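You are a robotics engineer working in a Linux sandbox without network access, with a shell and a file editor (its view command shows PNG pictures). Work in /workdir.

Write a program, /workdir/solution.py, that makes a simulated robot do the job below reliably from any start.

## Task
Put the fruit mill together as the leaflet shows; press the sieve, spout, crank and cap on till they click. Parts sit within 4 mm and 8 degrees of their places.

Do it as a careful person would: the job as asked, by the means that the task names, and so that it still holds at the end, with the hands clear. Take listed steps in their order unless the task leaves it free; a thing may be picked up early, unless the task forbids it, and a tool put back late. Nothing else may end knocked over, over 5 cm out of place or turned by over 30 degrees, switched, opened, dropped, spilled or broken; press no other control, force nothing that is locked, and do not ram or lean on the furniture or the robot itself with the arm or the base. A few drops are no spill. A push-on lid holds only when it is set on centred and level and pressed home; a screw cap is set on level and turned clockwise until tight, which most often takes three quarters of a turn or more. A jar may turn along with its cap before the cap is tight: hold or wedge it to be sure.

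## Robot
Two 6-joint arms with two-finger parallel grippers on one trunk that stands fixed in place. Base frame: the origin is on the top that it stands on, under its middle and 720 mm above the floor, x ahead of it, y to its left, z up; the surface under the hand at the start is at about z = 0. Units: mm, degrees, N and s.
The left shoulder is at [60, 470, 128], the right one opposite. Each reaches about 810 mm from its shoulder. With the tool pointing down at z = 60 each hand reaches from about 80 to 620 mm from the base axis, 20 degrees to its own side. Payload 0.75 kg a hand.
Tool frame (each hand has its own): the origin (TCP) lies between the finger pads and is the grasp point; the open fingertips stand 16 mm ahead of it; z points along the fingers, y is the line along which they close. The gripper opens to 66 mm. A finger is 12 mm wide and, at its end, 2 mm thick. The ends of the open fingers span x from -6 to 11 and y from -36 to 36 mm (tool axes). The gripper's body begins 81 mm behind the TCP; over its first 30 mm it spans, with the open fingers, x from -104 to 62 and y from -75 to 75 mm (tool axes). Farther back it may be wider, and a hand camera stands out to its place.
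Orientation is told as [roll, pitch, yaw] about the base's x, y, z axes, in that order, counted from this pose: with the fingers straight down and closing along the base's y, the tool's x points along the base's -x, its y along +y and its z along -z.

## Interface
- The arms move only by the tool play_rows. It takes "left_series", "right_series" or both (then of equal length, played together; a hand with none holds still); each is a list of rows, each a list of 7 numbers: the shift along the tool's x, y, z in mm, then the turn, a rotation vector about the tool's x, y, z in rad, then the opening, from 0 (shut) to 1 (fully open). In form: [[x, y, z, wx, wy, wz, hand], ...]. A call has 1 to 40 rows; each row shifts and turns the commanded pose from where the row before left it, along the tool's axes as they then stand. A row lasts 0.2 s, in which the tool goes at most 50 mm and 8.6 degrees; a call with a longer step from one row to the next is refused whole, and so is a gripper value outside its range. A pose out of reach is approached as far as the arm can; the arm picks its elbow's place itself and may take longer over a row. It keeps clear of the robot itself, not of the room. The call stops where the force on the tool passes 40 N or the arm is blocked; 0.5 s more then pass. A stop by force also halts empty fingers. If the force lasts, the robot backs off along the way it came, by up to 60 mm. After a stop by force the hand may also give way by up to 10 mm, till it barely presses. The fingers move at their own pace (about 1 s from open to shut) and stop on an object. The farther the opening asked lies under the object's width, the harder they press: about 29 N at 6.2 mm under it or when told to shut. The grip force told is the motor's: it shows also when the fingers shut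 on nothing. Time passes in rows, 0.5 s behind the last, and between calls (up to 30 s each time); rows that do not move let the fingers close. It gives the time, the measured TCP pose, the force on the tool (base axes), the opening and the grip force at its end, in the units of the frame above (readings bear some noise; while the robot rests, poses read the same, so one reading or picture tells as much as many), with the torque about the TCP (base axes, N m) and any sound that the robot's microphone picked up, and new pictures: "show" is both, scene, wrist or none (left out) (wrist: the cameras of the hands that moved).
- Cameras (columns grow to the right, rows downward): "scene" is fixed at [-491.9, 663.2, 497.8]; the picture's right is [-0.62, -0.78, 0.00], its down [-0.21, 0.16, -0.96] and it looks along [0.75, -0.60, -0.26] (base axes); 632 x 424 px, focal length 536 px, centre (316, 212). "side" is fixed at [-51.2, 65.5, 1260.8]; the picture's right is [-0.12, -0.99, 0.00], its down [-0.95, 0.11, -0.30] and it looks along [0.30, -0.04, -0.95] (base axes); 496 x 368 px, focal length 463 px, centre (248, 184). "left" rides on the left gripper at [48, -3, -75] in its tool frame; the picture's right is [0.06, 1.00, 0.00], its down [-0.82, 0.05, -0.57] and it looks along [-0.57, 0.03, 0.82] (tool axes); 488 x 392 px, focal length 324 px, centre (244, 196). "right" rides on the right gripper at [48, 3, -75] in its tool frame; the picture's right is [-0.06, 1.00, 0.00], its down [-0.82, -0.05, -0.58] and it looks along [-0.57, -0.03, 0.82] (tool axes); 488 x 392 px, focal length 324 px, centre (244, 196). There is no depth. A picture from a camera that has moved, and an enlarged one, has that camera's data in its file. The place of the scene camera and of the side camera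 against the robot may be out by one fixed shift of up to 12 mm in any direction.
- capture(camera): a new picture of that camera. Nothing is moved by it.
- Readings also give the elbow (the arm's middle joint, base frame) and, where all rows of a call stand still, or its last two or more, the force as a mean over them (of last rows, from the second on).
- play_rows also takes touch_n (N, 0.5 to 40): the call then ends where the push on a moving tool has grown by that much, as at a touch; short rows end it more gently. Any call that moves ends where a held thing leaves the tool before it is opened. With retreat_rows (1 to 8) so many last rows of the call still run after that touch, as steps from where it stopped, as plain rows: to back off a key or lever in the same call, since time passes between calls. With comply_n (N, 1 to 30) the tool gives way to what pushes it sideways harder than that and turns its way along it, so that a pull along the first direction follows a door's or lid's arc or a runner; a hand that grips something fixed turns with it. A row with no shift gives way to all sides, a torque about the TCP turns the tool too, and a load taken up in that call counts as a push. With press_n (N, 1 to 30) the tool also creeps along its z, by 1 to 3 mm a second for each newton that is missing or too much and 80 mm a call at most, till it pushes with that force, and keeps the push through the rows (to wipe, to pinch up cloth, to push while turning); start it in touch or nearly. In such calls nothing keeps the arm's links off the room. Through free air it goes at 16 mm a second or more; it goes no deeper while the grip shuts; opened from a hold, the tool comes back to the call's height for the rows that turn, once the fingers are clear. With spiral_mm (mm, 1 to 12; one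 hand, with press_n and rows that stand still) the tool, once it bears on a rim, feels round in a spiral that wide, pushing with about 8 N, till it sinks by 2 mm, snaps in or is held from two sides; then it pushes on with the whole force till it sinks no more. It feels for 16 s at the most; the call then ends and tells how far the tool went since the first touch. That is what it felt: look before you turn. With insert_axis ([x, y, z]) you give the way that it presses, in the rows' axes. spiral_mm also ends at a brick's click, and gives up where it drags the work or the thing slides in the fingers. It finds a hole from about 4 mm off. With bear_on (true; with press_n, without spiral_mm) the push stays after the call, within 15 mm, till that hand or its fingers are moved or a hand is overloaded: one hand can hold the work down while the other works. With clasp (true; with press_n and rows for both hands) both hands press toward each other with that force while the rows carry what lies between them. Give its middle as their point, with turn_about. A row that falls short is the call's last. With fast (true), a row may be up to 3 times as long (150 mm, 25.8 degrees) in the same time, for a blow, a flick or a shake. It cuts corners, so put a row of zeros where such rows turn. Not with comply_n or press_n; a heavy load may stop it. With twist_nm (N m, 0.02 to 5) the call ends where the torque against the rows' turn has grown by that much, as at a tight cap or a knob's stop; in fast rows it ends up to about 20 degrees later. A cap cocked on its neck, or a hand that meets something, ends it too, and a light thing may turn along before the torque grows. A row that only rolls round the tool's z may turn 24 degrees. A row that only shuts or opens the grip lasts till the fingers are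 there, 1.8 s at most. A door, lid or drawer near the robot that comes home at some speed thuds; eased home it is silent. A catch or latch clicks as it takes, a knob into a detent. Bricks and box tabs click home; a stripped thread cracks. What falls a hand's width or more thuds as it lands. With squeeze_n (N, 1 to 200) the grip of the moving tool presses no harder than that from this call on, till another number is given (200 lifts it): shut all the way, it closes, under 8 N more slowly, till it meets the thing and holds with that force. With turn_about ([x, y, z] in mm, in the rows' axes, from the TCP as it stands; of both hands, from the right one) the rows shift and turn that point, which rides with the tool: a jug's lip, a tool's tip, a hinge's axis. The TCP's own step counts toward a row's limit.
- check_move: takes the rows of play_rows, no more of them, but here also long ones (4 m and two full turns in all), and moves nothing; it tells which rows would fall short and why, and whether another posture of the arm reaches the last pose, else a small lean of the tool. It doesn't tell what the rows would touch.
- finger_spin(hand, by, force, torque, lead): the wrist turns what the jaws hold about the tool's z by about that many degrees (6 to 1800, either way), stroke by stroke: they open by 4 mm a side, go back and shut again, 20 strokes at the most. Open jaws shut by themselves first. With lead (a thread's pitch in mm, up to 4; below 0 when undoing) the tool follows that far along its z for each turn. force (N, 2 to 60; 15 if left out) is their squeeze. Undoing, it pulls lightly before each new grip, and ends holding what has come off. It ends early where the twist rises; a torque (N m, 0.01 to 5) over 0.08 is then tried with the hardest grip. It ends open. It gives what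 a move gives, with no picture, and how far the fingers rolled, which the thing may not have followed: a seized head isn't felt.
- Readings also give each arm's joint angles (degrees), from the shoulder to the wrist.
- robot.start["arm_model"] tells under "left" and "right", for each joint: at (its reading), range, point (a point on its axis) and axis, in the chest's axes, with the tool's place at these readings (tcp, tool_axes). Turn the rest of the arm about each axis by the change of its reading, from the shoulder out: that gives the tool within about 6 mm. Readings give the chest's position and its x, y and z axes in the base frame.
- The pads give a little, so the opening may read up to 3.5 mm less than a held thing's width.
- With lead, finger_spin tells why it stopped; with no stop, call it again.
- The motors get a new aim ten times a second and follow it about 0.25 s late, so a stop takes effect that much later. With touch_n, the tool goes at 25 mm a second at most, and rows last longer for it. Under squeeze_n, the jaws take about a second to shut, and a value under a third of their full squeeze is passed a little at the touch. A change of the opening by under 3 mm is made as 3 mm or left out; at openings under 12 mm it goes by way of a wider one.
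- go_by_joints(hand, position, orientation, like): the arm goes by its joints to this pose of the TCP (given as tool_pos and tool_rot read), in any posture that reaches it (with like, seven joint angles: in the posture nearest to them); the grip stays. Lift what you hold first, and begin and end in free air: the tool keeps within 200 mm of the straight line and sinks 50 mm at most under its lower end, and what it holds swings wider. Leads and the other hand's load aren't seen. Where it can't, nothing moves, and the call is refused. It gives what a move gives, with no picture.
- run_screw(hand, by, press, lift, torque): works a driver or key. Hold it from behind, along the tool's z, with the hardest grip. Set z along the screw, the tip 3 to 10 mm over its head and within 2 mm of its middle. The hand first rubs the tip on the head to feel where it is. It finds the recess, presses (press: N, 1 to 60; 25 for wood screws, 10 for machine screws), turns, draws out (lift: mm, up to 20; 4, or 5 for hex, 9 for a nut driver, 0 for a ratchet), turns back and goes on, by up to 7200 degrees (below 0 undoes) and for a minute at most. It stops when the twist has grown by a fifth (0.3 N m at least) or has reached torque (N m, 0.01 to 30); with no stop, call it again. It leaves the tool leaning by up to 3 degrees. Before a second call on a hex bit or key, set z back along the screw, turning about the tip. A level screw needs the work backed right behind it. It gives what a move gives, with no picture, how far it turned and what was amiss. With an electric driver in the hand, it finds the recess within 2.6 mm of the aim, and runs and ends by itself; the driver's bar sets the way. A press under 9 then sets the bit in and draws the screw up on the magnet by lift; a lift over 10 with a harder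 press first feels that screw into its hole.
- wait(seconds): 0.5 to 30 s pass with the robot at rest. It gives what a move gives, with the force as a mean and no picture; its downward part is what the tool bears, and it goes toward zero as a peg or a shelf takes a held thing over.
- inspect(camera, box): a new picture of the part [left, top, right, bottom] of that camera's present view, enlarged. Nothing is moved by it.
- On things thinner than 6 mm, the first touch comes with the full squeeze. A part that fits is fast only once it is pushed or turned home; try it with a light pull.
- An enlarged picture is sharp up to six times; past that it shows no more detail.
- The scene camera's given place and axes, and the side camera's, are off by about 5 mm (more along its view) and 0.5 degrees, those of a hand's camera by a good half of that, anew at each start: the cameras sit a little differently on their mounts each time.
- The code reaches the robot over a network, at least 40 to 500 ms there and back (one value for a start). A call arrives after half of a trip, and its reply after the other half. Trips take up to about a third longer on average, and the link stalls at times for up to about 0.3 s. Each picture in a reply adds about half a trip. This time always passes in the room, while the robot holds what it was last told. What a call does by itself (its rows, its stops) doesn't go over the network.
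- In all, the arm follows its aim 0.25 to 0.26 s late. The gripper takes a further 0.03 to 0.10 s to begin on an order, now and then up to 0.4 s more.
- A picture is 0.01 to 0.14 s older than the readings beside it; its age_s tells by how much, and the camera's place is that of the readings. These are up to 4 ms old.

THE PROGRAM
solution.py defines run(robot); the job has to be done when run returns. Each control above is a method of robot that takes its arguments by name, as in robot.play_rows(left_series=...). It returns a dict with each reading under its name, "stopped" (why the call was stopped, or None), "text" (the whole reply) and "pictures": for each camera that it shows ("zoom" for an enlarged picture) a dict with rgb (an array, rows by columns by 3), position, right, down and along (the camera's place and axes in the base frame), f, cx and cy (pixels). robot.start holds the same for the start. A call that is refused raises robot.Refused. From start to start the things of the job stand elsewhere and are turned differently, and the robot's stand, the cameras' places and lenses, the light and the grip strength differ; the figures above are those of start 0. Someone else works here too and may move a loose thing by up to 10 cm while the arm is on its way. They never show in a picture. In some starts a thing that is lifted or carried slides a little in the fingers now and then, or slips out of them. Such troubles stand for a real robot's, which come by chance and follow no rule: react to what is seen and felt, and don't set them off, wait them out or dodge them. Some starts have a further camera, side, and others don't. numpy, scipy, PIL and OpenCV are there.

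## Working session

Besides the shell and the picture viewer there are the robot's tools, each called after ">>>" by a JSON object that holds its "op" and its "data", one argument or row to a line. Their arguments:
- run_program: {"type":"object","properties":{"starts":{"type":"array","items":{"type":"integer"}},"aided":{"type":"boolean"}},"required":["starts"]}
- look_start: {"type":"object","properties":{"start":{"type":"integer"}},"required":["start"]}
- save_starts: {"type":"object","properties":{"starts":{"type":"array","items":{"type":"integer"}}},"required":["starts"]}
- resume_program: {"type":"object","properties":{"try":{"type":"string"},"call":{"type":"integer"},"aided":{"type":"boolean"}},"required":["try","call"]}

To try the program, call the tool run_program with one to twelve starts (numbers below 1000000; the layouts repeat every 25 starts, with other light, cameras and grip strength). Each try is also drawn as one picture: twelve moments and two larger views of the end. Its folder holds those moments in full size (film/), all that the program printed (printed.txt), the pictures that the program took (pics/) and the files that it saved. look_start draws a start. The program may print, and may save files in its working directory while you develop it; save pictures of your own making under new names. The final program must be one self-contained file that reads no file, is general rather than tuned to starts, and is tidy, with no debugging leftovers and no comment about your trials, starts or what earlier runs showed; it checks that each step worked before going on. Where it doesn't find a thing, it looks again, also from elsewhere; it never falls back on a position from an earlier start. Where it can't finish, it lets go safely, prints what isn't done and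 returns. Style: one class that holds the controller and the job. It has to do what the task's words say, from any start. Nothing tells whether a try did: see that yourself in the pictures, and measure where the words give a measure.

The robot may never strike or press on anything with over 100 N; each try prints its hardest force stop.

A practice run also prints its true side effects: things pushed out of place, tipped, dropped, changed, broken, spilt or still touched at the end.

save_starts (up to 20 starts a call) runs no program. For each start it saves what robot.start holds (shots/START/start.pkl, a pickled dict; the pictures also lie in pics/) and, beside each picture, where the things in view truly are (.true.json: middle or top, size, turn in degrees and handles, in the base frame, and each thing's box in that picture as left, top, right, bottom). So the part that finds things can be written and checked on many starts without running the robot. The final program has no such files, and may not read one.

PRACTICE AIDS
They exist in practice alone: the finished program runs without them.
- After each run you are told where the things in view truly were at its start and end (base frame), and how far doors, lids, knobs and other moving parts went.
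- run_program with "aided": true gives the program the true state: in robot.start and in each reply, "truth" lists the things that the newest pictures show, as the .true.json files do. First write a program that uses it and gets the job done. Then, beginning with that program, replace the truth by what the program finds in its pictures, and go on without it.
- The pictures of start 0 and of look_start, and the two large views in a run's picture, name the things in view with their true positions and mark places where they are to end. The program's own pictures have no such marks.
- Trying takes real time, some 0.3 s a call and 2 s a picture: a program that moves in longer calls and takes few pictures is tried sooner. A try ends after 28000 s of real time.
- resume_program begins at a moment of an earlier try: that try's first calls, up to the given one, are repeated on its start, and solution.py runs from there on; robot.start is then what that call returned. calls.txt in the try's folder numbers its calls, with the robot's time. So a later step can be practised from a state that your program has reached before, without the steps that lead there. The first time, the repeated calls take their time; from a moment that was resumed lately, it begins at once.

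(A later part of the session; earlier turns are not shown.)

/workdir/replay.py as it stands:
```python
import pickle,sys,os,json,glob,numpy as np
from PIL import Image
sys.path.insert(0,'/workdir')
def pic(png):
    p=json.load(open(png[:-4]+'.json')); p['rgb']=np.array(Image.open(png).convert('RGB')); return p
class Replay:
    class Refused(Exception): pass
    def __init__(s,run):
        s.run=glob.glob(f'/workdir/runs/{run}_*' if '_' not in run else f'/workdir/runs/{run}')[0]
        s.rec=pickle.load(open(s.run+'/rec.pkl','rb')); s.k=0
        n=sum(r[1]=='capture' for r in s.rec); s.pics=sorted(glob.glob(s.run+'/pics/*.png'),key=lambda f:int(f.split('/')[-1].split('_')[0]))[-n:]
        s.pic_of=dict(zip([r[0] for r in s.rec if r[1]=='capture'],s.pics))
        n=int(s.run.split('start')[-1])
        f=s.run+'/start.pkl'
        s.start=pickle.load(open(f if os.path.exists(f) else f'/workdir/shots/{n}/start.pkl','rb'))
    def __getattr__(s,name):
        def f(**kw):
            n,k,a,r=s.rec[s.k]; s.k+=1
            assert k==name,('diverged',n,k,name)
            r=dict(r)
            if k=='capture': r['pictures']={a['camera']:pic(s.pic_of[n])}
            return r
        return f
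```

```bash
cd /workdir; cat src/b_vision.py src/b_vision2.py
```

```text
# ---------------------------------------------------------------- pictures, and fitting solids to their edges
OPPONENT = np.array([[0.34, 0.4, 0.26], [0.8, -0.8, 0], [0.4, 0.4, -0.8]], np.float32)


def make_view(picture):
    axes = np.c_[picture['right'], picture['down'], picture['along']].astype(float)
    u, _, vt = np.linalg.svd(axes)
    rgb = np.asarray(picture['rgb'])[..., :3]
    smooth = cv2.GaussianBlur(rgb.astype(np.float32), (0, 0), 0.7)
    mixed = cv2.transform(np.sqrt(smooth + 6) * 20, OPPONENT)
    gx, gy = (cv2.Scharr(mixed, cv2.CV_32F, *d, scale=1 / 32) for d in ((1, 0), (0, 1)))
    noise = float(np.percentile(np.sqrt((gx * gx + gy * gy).sum(2))[::3, ::3], 30))
    return Bag(rgb=rgb, smooth=smooth, T=pose(picture['position'], u @ vt), f=float(picture['f']),
               centre=vec(picture['cx'], picture['cy']) - 0.5, size=vec(rgb.shape[1], rgb.shape[0]),
               gx=gx, gy=gy, floor=max(1.5, 2.0 * noise), mask=None, maps={}, hand=[], tone=None)


def project(view, points, T=None):
    c = apply(inverse(view.T if T is None else T), points)
    return view.centre + view.f * c[..., :2] / np.maximum(c[..., 2:], 1e-3), c[..., 2]


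def rays(view, pixels):
    xy = (np.asarray(pixels, float) - view.centre) / view.f
    return unit(np.concatenate([xy, np.ones(xy.shape[:-1] + (1,))], -1)) @ view.T[:3, :3].T


def at_height(view, pixels, z):
    d = rays(view, pixels)
    return view.T[:3, 3] + d * ((z - view.T[2, 3]) / np.minimum(d[..., 2:], -1e-6))


def in_picture(view, uv, depth, margin=3):
    """Which points lie in the picture and, if they are well past the fingertips, beside the fingers."""
    ok = (depth > 20) & (uv >= margin).all(-1) & (uv <= view.size - 1 - margin).all(-1)
    if view.mask is not None:
        at = np.where(ok[..., None], uv, 0).round().astype(int)
        ok &= ~view.mask[at[..., 1], at[..., 0]] | (depth < 115)
    return ok


def all_edges(bodies, eye):
    found = []
    for k, (solids, T) in enumerate(bodies):
        local = apply(inverse(T), eye)
        P, D, W, N = (np.concatenate(x) for x in zip(*(outline(s, local) for s in solids)))
        found.append((apply(T, P), D @ T[:3, :3].T, W, N @ T[:3, :3].T, np.full(len(W), k)))
    return [np.concatenate(x) for x in zip(*found)]


def visible_edges(view, bodies, others=(), margin=3):
    """The edges of the bodies that the view should show."""
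    eye = view.T[:3, 3]
    P, D, W, N, owner = all_edges(bodies, eye)
    uv, depth = project(view, P)
    sight = unit(eye - P)
    keep = np.flatnonzero((W > 0) & in_picture(view, uv, depth, margin) & (abs(dots(sight, D)) < 0.97))
    lifted = P[keep] + 0.12 * N[keep] + 0.6 * sight[keep]
    keep = keep[~concealed(list(bodies) + view.hand + list(others), lifted, eye)]
    return Bag(P=P[keep], D=D[keep], W=W[keep], N=N[keep], owner=owner[keep], index=keep)


def in_plane(view, P, D):
    """Pixels of edge points, their unit normals in the picture and the pixels moved per mm of shift."""
    R = view.T[:3, :3]
    c, d = (P - view.T[:3, 3]) @ R, D @ R
    z = np.maximum(c[:, 2:], 1.0)
    xy = c[:, :2] / z
    run = unit(d[:, :2] - xy * d[:, 2:])
    n = np.c_[run[:, 1], -run[:, 0]]
    return view.centre + view.f * xy, n, np.c_[n, -dots(n, xy)] @ R.T * (view.f / z)


def sample(image, points):
    points = points.astype(np.float32)
    return cv2.remap(image, points[..., 0], points[..., 1], cv2.INTER_LINEAR, borderMode=cv2.BORDER_REPLICATE)


def edge_marks(view, uv, n, reach, count=4):
    """Along each normal, the offsets and merits (0 to 1) of the best edges that run the same way."""
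    steps = np.arange(-np.ceil(reach) - 1, np.ceil(reach) + 1.01, 0.5)
    line = uv[:, None] + steps[:, None] * n[:, None]
    run = np.c_[-n[:, 1], n[:, 0]][:, None]
    gx, gy = (sum(sample(g, line + k * run) for k in (-1.5, 0, 1.5)) / 3 for g in (view.gx, view.gy))
    nx, ny = n[:, :1, None].astype(np.float32), n[:, 1:, None].astype(np.float32)
    across, along = gx * nx + gy * ny, gy * nx - gx * ny
    across, along = dots(across, across), dots(along, along)
    g = np.sqrt(across)
    a, b, c = g[:, :-2], g[:, 1:-1], g[:, 2:]
    merit = (across / (across + 8 * along + view.floor ** 2) * g / (g + 1.5 * view.floor))[:, 1:-1]
    merit = merit * ((b > a) & (b >= c))
    offset = steps[1:-1] + 0.25 * (a - c) / np.minimum(a - 2 * b + c, -1e-6) * (merit > 0)
    best = np.argsort(-merit, axis=1)[:, :count]
    return np.take_along_axis(offset, best, 1), np.take_along_axis(merit, best, 1)


def weigh(miss, merit, spread):
    """Each edge point's best mark and the trust in it."""
    score = merit / (1 + (miss / spread) ** 2) ** 2
    pick = score.argmax(1)[:, None]
    return np.take_along_axis(miss, pick, 1)[:, 0], np.take_along_axis(score, pick, 1)[:, 0]


def stiffness(shift, turn, R=None):
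    """The information matrix of a pose known to so many mm and degrees along or about the axes R."""
    R = np.eye(3) if R is None else R
    B = np.kron(np.eye(2), R)
    sigma = np.r_[np.broadcast_to(shift, 3), np.radians(np.broadcast_to(turn, 3))]
    return B @ np.diag(sigma ** -2.0) @ B.T


def settle(views, edges, prior, pivot, start=None, reaches=(6, 3, 2)):
    """The motion of the edges (one set per view) that lays them best on the pictures' edges."""
    M = np.eye(4) if start is None else start
    data = np.zeros((6, 6))
    for reach in reaches:
        lines = []
        for view, e in zip(views, edges):
            if len(e.P):
                uv, n, _ = in_plane(view, apply(M, e.P), e.D @ M[:3, :3].T)
                lines.append((view, e, uv, n) + edge_marks(view, uv, n, reach))
        for spread in (0.7 * reach, 0.5 * reach, 0.4 * reach):
            data, pull = np.zeros((6, 6)), np.zeros(6)
            centre = apply(M, pivot)
            for view, e, uv, n, offset, merit in lines:
                P = apply(M, e.P)
                now, _, gain = in_plane(view, P, e.D @ M[:3, :3].T)
                miss, trust = weigh(offset - dots(now - uv, n)[:, None], merit, spread)
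                J = np.c_[gain, cross(P - centre, gain)]
                Jw = J.T * (trust * e.W / (0.6 + spread) ** 2)
                data += Jw @ J
                pull += Jw @ miss
            step = np.linalg.solve(data + prior, pull - prior @ nudge_between(np.eye(4), M, pivot))
            M = nudge(step, centre) @ M
    return M, data


def backing(view, e, M=None, spread=1.0):
    """How well the picture bears out each edge point, from 0 to 1."""
    if not len(e.P):
        return np.zeros(0)
    M = np.eye(4) if M is None else M
    uv, n, _ = in_plane(view, apply(M, e.P), e.D @ M[:3, :3].T)
    return weigh(*edge_marks(view, uv, n, 2 * spread), spread)[1] * in_picture(view, uv, np.full(len(uv), 99), 1)


def edge_maps(view, blur):
    """For 12 directions, how near each pixel is to an edge that faces that way."""
    if blur not in view.maps:
        gx, gy = (cv2.GaussianBlur(g, (0, 0), 0.6) for g in (view.gx, view.gy))
        xx, yy, xy = dots(gx, gx), dots(gy, gy), dots(gx, gy)
        disc = cv2.getStructuringElement(cv2.MORPH_ELLIPSE, (2 * blur + 1,) * 2)
        maps = []
        for a in np.arange(12) * np.pi / 12:
            c, s = np.float32(np.cos(a)), np.float32(np.sin(a))
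            across = np.maximum(c * c * xx + 2 * c * s * xy + s * s * yy, 0)
            merit = across / (across + 8 * np.maximum(xx + yy - across, 0) + np.float32(4 * view.floor ** 2))
            merit = cv2.GaussianBlur(cv2.dilate(cv2.GaussianBlur(merit, (0, 0), 0.8), disc), (0, 0), 0.3 + 0.5 * blur)
            maps.append(merit - 0.7 * cv2.blur(merit, (15 + 8 * blur,) * 2))
        maps = np.array(maps)
        if view.mask is not None:
            maps[:, view.mask] = 0
        maps[:, [0, -1]] = maps[:, :, [0, -1]] = 0
        view.maps[blur] = maps
    return view.maps[blur]


def map_score(view, uv, n, weights, blur):
    """The sum of the edge maps under sets of points (the last but one axis of uv counts the points)."""
    facing = np.round(np.arctan2(n[..., 1], n[..., 0]) * 12 / np.pi).astype(int) % 12
    at = np.clip(uv + 0.5, 0, view.size - 1).astype(int)
    return edge_maps(view, blur)[facing, at[..., 1], at[..., 0]] @ weights


def thin(e, count):
    keep = np.unique(np.linspace(0, len(e.P) - 1, min(count, len(e.P))).astype(int))
    return Bag(**{k: v[keep] for k, v in vars(e).items()})


def peaks(scores, places, apart, count):
    """The indices of the best scores that lie apart from each other."""
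    scores, found = np.array(scores, float), []
    while len(found) < count and np.isfinite(scores.max()):
        found.append(int(scores.argmax()))
        scores[np.linalg.norm(places - places[found[-1]], axis=1) < apart] = -np.inf
    return found


def slide_over(view, e, reach, rolls=(0,), scales=(1,), count=4):
    """Motions of the edges, as the camera sees them, that bring them near the picture's edges."""
    e = thin(e, 260)
    uv, n, _ = in_plane(view, e.P, e.D)
    middle, eye = e.P.mean(0), view.T[:3, 3]
    centre = project(view, middle)[0]
    pace = 2 if reach < 30 else 3
    grid = np.mgrid[-reach:reach + 1:pace, -reach:reach + 1:pace].reshape(2, -1).T.astype(float)
    grid = grid[np.linalg.norm(grid, axis=1) <= reach + 1]
    cases = [(roll, scale) for roll in rolls for scale in scales]
    scores = []
    for roll, scale in cases:
        R = about(EZ, roll)[:2, :2]
        scores.append(map_score(view, (centre + scale * (uv - centre) @ R.T) + grid[:, None], n @ R.T, e.W, pace - 1))
    scores = np.array(scores)
    motions = []
    for k in peaks(scores.max(0), grid, 2.6 * pace, count):
        roll, scale = cases[scores[:, k].argmax()]
        sight = unit(middle - eye)
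        closer = nudge(np.r_[(middle - eye) * (1 / scale - 1), sight * np.radians(roll)], middle)
        R = swing(sight, rays(view, centre + grid[k]))
        motions.append((pose(eye - R @ eye, R), closer))
    return motions


def match(views, thing, T, prior, others=(), reach=0, rolls=(0,), scales=(1,), pivot=None):
    """Lays a thing, thought to be at T, on its edges. Reach: how many pixels off it may be."""
    pivot = apply(T, thing.middle) if pivot is None else pivot
    edges = [visible_edges(v, [(thing.solids, T)], others) for v in views]
    found = Bag(T=T, score=0.0, points=0, H=np.zeros((6, 6)), pivot=pivot)
    if sum(len(e.P) for e in edges) < 25:
        return found
    M = np.eye(4)
    if reach:
        few = [thin(e, 300) for e in edges]
        best = int(np.argmax([len(e.P) * v.f / norm(pivot - v.T[:3, 3]) for v, e in zip(views, edges)]))
        starts = [M] + [A @ B for A, B in slide_over(views[best], edges[best], reach, rolls, scales)]
        ends = [settle(views, few, prior, pivot, start, (7, 4, 3))[0] for start in starts]
        M = max(ends, key=lambda M: sum(backing(v, e, M, 1.5) @ e.W for v, e in zip(views, few)))
    for reaches in ((5, 3), (3, 2)):
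        edges = [thin(visible_edges(v, [(thing.solids, M @ T)], others), 700) for v in views]
        back = inverse(M)
        edges = [Bag(P=apply(back, e.P), D=e.D @ back[:3, :3].T, W=e.W) for e in edges]
        M, found.H = settle(views, edges, prior, pivot, M, reaches)
    found.T, found.pivot, found.points = M @ T, apply(M, pivot), sum(len(e.P) for e in edges)
    found.score = sum(backing(v, e, M) @ e.W for v, e in zip(views, edges)) / (sum(e.W.sum() for e in edges) + 8)
    return found


# Against the table's colour: the mean and spread of log(r / g) and log(b / g), and the range of log(g).
TINTS = dict(blue=(-0.3, 0.14, 0.25, 0.12, -9, 9), yellow=(0.16, 0.1, -1.1, 0.33, -9, 9), red=(0.95, 0.3, -0.06, 0.14, -9, 9),
             wood=(0.24, 0.08, -0.38, 0.1, -9, 9), white=(0, 0.06, -0.04, 0.07, 0.04, 9), steel=(0, 0.08, 0, 0.1, -9, 9),
             brass=(0.27, 0.12, -0.85, 0.25, -9, 9), rust=(0.75, 0.22, -0.25, 0.15, -9, 9),
             brown=(0.45, 0.13, -0.25, 0.12, -9, 9), black=(0, 0.15, 0, 0.18, -9, -0.55))
OPPOSITES = dict(bare='wood', dull='white')


def table_tone(views, places):
    """The logarithm of the table's colour, from the commonest grey at these places."""
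    found = []
    for view in views:
        uv, depth = project(view, places)
        found.append(np.log(sample(view.smooth, uv[None])[0][in_picture(view, uv, depth)] + 8))
    found = np.vstack(found)
    hue = found[:, ::2] - found[:, 1:2]
    centre = vec(0.03, -0.1)
    for width in (0.25, 0.15, 0.1, 0.07, 0.07):
        weight = np.exp(-dots(hue - centre, hue - centre) / width ** 2) * (found[:, 1] > np.log(60))
        centre = weight @ hue / (weight.sum() + 1e-9)
    return np.r_[centre[0], 0, centre[1]] + np.median(found[weight >= 0.5 * weight.max(), 1])


def tint_map(view, name):
    """How much each pixel looks like the tint, from 0 to 1."""
    if name in OPPOSITES:
        return 1 - tint_map(view, OPPOSITES[name])
    if name not in view.maps:
        r, g, b = np.moveaxis(np.log(view.smooth + 8) - view.tone.astype(np.float32), -1, 0)
        a0, sa, b0, sb, low, high = TINTS[name]
        like = np.exp(-(((r - g - a0) / sa) ** 2 + ((b - g - b0) / sb) ** 2) ** 2 / 12)
        like *= np.clip(0.5 + np.minimum(g - low, high - g) / 0.2, 0, 1)
        view.maps[name] = cv2.GaussianBlur(like.astype(np.float32), (0, 0), 1.0)
    return view.maps[name]


def shown_at(views, middles, radius, others):
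    """For each view, the indices of the places that it shows."""
    shown = []
    for view in views:
        uv, depth = project(view, middles)
        margin = view.f * radius / np.maximum(depth, 50)
        near = np.flatnonzero((depth > 0) & (abs(uv - view.centre) < view.size / 2 + margin[:, None]).all(1))
        shown.append(near[~concealed(others, middles[near], view.T[:3, 3])])
    return shown


def mean_over(views, shown, places, marks, value):
    """For each place, the mean of value(view, points, pixels) over marks and views; near views count most."""
    total, count = np.zeros(len(places)), np.zeros(len(places))
    for view, near in zip(views, shown):
        if len(near):
            points = places[near, None] + marks
            uv, depth = project(view, points)
            weight = in_picture(view, uv, depth) * np.minimum(view.f / np.maximum(depth, 50), 1.0) ** 2
            total[near] += dots(value(view, points, uv), weight)
            count[near] += weight.sum(1)
    return total / (count + 0.07 * len(marks))


def colour_score(views, thing, R, places, shown=None):
    """How well the pictures' colours fit the thing, turned by R, at each of the places (0 to 1)."""
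    shown = shown or [np.arange(len(places))] * len(views)

    def likeness(name, marks):
        return mean_over(views, shown, places, marks, lambda view, _, uv: sample(tint_map(view, name), uv))

    scores = [0.05 + 0.95 * likeness(name, marks @ R.T) for name, marks in thing.colours.items()]
    score = np.prod(scores, 0) ** (1 / len(scores))
    if thing.halo:
        score *= 1 - 0.8 * likeness(next(iter(thing.colours)), R @ thing.middle + band(thing.radius + 15, [0], 12))
    return score


def tinted(view, thing, T, others):
    """How much the thing's place in the view shows its chief colour (0 to 1; 1 where too little of it is in sight)."""
    name, marks = next(iter(thing.colours.items()))
    points = apply(T, marks)
    uv, depth = project(view, points)
    shown = in_picture(view, uv, depth) & ~concealed(view.hand + others, points, view.T[:3, 3])
    return sample(tint_map(view, name), uv[None])[0][shown].mean() if shown.sum() > 2 else 1.0


def edge_score(views, thing, R, places, shown):
    """How well the edges that the thing shows from above fit the pictures, at each of the places."""
    P, D, W, _, _ = all_edges([(thing.solids, pose(R=R))], 900 * EZ)
    keep = np.flatnonzero((W > 0.5) & (abs(D[:, 2]) < 0.9))
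    keep = keep[~concealed([(thing.solids, pose(R=R))], P[keep] + EZ, 900 * EZ)]
    keep = keep[np.linspace(0, len(keep) - 1, 40).astype(int)]

    def nearness(view, points, uv):
        run = project(view, points + D[keep])[0] - uv
        facing = np.round(np.arctan2(-run[..., 0], run[..., 1]) * 12 / np.pi).astype(int) % 12
        at = np.clip(uv + 0.5, 0, view.size - 1).astype(int)
        return edge_maps(view, 3)[facing, at[..., 1], at[..., 0]]

    return mean_over(views, shown, places, P[keep], nearness).clip(0)


def candidates(views, thing, turns, places, count, others=(), by_edges=True):
    """The poses, resting on the table, that fit the pictures best."""
    offsets = [-EZ * (thing.corners @ R[2]).min() - vec(1, 1, 0) * (R @ thing.middle) for R in turns]
    name, marks = next(iter(thing.colours.items()))
    spread = np.vstack([marks @ R.T + offset for R, offset in zip(turns, offsets)])
    blur = Bag(colours={name: spread[::len(spread) // 30 + 1]}, middle=spread.mean(0), radius=thing.radius, halo=thing.halo)
    rough = colour_score(views, blur, np.eye(3), places, shown_at(views, places + blur.middle, thing.radius, others))
    places = places[np.argsort(-rough)[:700]]
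    shown = shown_at(views, places + blur.middle, thing.radius, others)
    poses, scores = [], []
    for R, offset in zip(turns, offsets):
        score = colour_score(views, thing, R, places + offset, shown)
        if by_edges:
            score *= 0.03 + edge_score(views, thing, R, places + offset, shown)
        for k in peaks(score, places, 0.5 * thing.radius, count):
            poses.append(pose(places[k] + offset, R))
            scores.append(score[k])
    ends = np.array([np.r_[apply(T, thing.middle), thing.radius * T[:3, 2], thing.radius * T[:3, 0] * (not thing.round)]
                     for T in poses])
    return [poses[k] for k in peaks(scores, ends, 0.5 * thing.radius, count)]


def floor_grid(xs, ys, pace):
    return patch(np.arange(*xs, pace), np.arange(*ys, pace), 0)


def best_views(views, thing, T, count, others=()):
    """The views that show most of a thing, and largest."""
    points, worth = apply(T, thing.corners[::len(thing.corners) // 40 + 1]), []
    for view in views:
        uv, depth = project(view, points)
        shown = in_picture(view, uv, depth) & ~concealed(others, points, view.T[:3, 3])
        worth.append(shown.mean() ** 2 * view.f / max(depth.mean(), 100))
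    return [views[k] for k in np.argsort(worth)[::-1][:count] if worth[k] > 0.15 * max(worth)]
```

```bash
cd /workdir; cat devtail.py x12.py off.py lg.sh; ls runs | tail -5; nproc; free -g | head -2
```

```text
import pickle,traceback,os
np.set_printoptions(precision=2,suppress=True,linewidth=200)
LOG=open('log.txt','w')
def log(*a): print(f'[{Spy.n}]',*a,file=LOG,flush=True)
class Spy:
    n=0; rec=[]; truth={}
    def __init__(s,r): s._r=r; s.start=r.start if 'scene' in r.start.get('pictures',{}) and 'arm_model' in r.start and 'left' in r.start['pictures'] else pickle.load(open('/workdir/shots/4/start.pkl','rb')); s.Refused=r.Refused; s.see(r.start)
    def see(s,r):
        for t in r.get('truth') or []: Spy.truth[t['name']]=t
    def __getattr__(s,k):
        def f(**kw):
            r=getattr(s._r,k)(**kw); Spy.n+=1; s.see(r)
            Spy.rec.append((Spy.n,k,{a:b for a,b in kw.items() if 'series' not in a},{a:b for a,b in r.items() if a not in('pictures','truth')}))
            extra=[l for l in r['text'].split('\n') if not l.startswith(('time:','left_','right_','chest')) and 'joints allow' not in l]
            if k not in('capture','check_move') and (r['stopped'] or extra): log('REPLY',r['stopped'],' | '.join(extra)[:400])
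            return r
        return f
def checkpoint(job,tag):
    pickle.dump((Spy.n,{k:v for k,v in vars(job).items() if k!='robot' and not callable(v)}),open(f'ck_{tag}.pkl','wb')); log('checkpoint',tag)
def restore(job,path):
    Spy.n,d=pickle.load(open(path,'rb'))
    fresh={p.name:vars(p) for p in job.parts}
    mill=vars(job.mill); vars(job).update(d); job.mill.solids=job.mill.shell=mill['solids']
    for p in job.parts: vars(p).update({k:v for k,v in fresh[p.name].items() if k not in('T','done','clicked','last','presses') or k not in vars(p)})
    job.sounds=[]
    for a in job.arms.values():
        if a.load is not None: a.load=job.things[a.load.name]
        for k in ('plan','refuge','grasp'): vars(a).setdefault(k,None)
def draw(view,edges,tag,scale=2):
    im=np.ascontiguousarray(cv2.resize(view.rgb,None,fx=scale,fy=scale,interpolation=cv2.INTER_CUBIC))
    for e in edges:
        if len(e.P):
            for (u,v),s in zip((project(view,e.P)[0]+0.5)*scale-0.5,backing(view,e)):
                cv2.circle(im,(int(round(u*8)),int(round(v*8))),8,(0,255,0) if s>0.25 else (255,0,255),-1,cv2.LINE_AA,3)
    cv2.imwrite(f'o_{Spy.n:04d}_{tag}.jpg',im[...,::-1])
_match=match
def match(views,thing,T,prior,others=(),*a,**k):
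    f=_match(views,thing,T,prior,others,*a,**k)
    if DRAW and hasattr(thing,'name'):
        d=nudge_between(T,f.T,f.pivot)
        log('  match',thing.name,round(f.score,2),f.points,d[:3].round(1),np.degrees(d[3:]).round(1))
        draw(views[0],[visible_edges(views[0],[(thing.solids,f.T)],others)],thing.name)
    return f
DRAW=False
def run(robot):
    pickle.dump(robot.start,open('start.pkl','wb')); spy=Spy(robot); job=Assembler(spy); t0=time.time()
    try: main(job)
    except Exception: tb=traceback.format_exc(); log(tb); print(tb[-120:])
    pickle.dump(Spy.rec,open('rec.pkl','wb')); print('calls',Spy.n,'real',round(time.time()-t0))
_approach=Assembler.approach; _arrive=Assembler.arrive; MISS=[]
def arrive(self,arm,path,gain=1.0):
    _arrive(self,arm,path,gain); MISS.append(self.offset(arm,path[-1]))
def approach(self,arm,T,way,*a,**k):
    MISS.clear(); _approach(self,arm,T,way,*a,**k)
    log('  approach',' '.join(f'{norm(m-way*(m@way)):.1f}/{m@way:.1f}' for m in MISS))
Assembler.approach=approach; Assembler.arrive=arrive
_grip=Assembler.set_grip
def set_grip(self,arm,gap,**o):
    _grip(self,arm,gap,**o); log('  grip',round(gap,1),'->',arm.gap,self.reply[arm.side+'_gripper_force'])
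Assembler.set_grip=set_grip
def describe(job,part,p):
    if p is None: return f'{part.name}: no plan'
    part=p.part; G=part.T@p.pick
    return f'{part.name}: {p.arm.side} cost {p.cost:.1f} g{p.grasp.cost:.1f} w{p.grasp.width} d{16-p.grasp.contact[2]:.1f} pick z{G[:3,2].round(1)} x{G[:3,0].round(1)} put z{p.put[:3,2].round(1)} x{p.put[:3,0].round(1)}'+('' if p.berth.final else f' STATION {p.berth.T[:3,3].round()} z{p.berth.T[:3,2].round(1)}')
def where(job,arm,S,tag=''):
    """error of the held part's lead in the mill frame"""
    R=job.mill.T[:3,:3]; T=tool_pose(arm); p=arm.load
    e=(apply(T@arm.grip,p.lead)-apply(S@arm.grip,p.lead))@R; a=np.degrees(rotvec(T[:3,:3]@S[:3,:3].T))@R
    c=chain(arm.shoulder,joints_for(arm.shoulder,arm.aim)+arm.error[:6])[0]
    log(tag,'at',e.round(1),'rot',a.round(1),'aim',((c[:3,3]-T[:3,3])@R).round(1),'F',(arm.force@R).round(0),'gap',arm.gap)

def snap(job,arm,tag):
    v=job.look(arm); cv2.imwrite(f's_{Spy.n:04d}_{tag}.jpg',v.rgb[::-1,::-1,::-1]); return v

def wrap(name,before=None,after=None):
    f=getattr(Assembler,name)
    def g(self,*a,**k):
        if before: before(self,*a,**k)
        r=f(self,*a,**k)
        if after: after(self,r,*a,**k)
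        return r
    setattr(Assembler,name,g)
EVENTS=[]
wrap('take',lambda j,p: log(describe(j,p.part,p)))
wrap('engage',None,lambda j,S,p,S0,gate: where(j,p.arm,S,f'engaged {gate}'))
wrap('to_go',None,lambda j,r,p,S: log('  to go',round(r,1)))
def _pre(j,*a): j.n0=len(Spy.rec)
wrap('press',_pre,lambda j,r,arm,S,way,F: (log('press',' '.join('%.0f%s'%(-np.dot(x[3][arm.side+'_ft_force'],way),'!'*('snap' in x[3]['text'])+'POP'*('pop' in x[3]['text'])) for x in Spy.rec[j.n0-1:]),'side',Spy.rec[-2][3][arm.side+'_ft_force']@j.mill.T[:3,1:3],'drag',round(drag(arm,S,way))),where(j,arm,S,'after')))
wrap('insert',None,lambda j,r,p,S: where(j,p.arm,S,'seated'))
wrap('sits',None,lambda j,r,part: j.misfit(part)[1]<20 and log('SITS',part.name,r,np.round(j.misfit(part),1),part.clicked))
wrap('find_again',lambda j,p: log('FIND AGAIN',p.name,p.last),lambda j,r,p: log('FOUND',p.name,apply(p.T,p.middle).round(),p.T[:3,2].round(2)))
wrap('fit',None,lambda j,r,part: checkpoint(j,part.name))
_print=print
def print(*a,**k):
    if a and isinstance(a[0],Exception): log('TROUBLE',*a); a=(f'[{Spy.n}] '+str(a[0])[:70],)
    _print(*a,**k)

_tinted=tinted
def tinted(view,thing,T,others):
    r=_tinted(view,thing,T,others); log('  tint',thing.name,round(float(r),2)); return r
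def tr(job,tag):
    job.robot.capture(camera='scene'); t=Spy.truth
    log(tag,' '.join(f"{n[-5:]} {t[n]['centre'][0]:.0f}/{t[n]['centre'][1]:.0f}/{t[n]['centre'][2]:.0f}" for n in ('auger','cone sieve','crank','crank cap') if n in t))
def main(job):
    global DRAW
    restore(job,'/workdir/runs/030_start4/ck_collar.pkl'); DRAW=True
    for p in job.parts[:7]: p.T=job.berth(p).T; p.clicked=p.clicks
    crank=job.parts[7]; job.fetch(crank); job.put(job.arms['right'].plan); tr(job,'put'); job.fit(crank); tr(job,'crank')
    job.fit(job.parts[8]); tr(job,'cap')
from replay import *
os.chdir('/tmp'); exec(open('/workdir/solution.py').read())
def load(ck,start=4):
    class R: Refused=Exception
    r=R(); r.start=pickle.load(open(f'/workdir/shots/{start%25}/start.pkl','rb'))
    j=Assembler(Spy(r)); restore(j,ck); return j
J=judge
def dbg(arm,st):
    c=np.array([np.where(ease(arm,readings_for(arm,T))>1,clearance(arm,readings_for(arm,T),b,bo)-l,-99) for T,b,bo,l in st]); k=c.min(0).argmax()
    q=readings_for(arm,st[c[:,k].argmin()][0][k]); B=arm_balls(arm.shoulder,q+arm.error[:6],st[c[:,k].argmin()][1]); w=gaps(B,st[c[:,k].argmin()][2]).argmin()
    print('    ',arm.side,c[:,k].round(1),B[w].round(1),w,np.degrees(q).round()); return J(arm,st)
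def why(j,part,grasps,arms=('right',),lift=LIFT):
    global judge
    judge=dbg; bodies,loose=j.obstacles(part)
    for g in grasps:
        print('  grasp',round(g.cost,1),g.T[:3,2].round(2),16-g.contact[2])
        for a in arms:
            best_pick(j.arms[a],part,part.T,g,bodies,lift); best_put(j.arms[a],part,g,j.berth(part),bodies,loose,lift>0)
    judge=J
#!/bin/bash
# lg.sh RUN [grep -v pattern] [tail]
cat runs/$1_*/log.txt | sed 's/array//g; s/-0\. / 0. /g; s/  */ /g; s/\[ /[/g; s/ \]/]/g; s/ lag .*//' | grep -v "${2:-XXXX}" | cut -c1-${4:-220} | tail -${3:-70}
031_start4
032_start4
033_start4
034_start4
035_start4
2
               total        used        free      shared  buff/cache   available
Mem:               3           0           3           0           0           3
```

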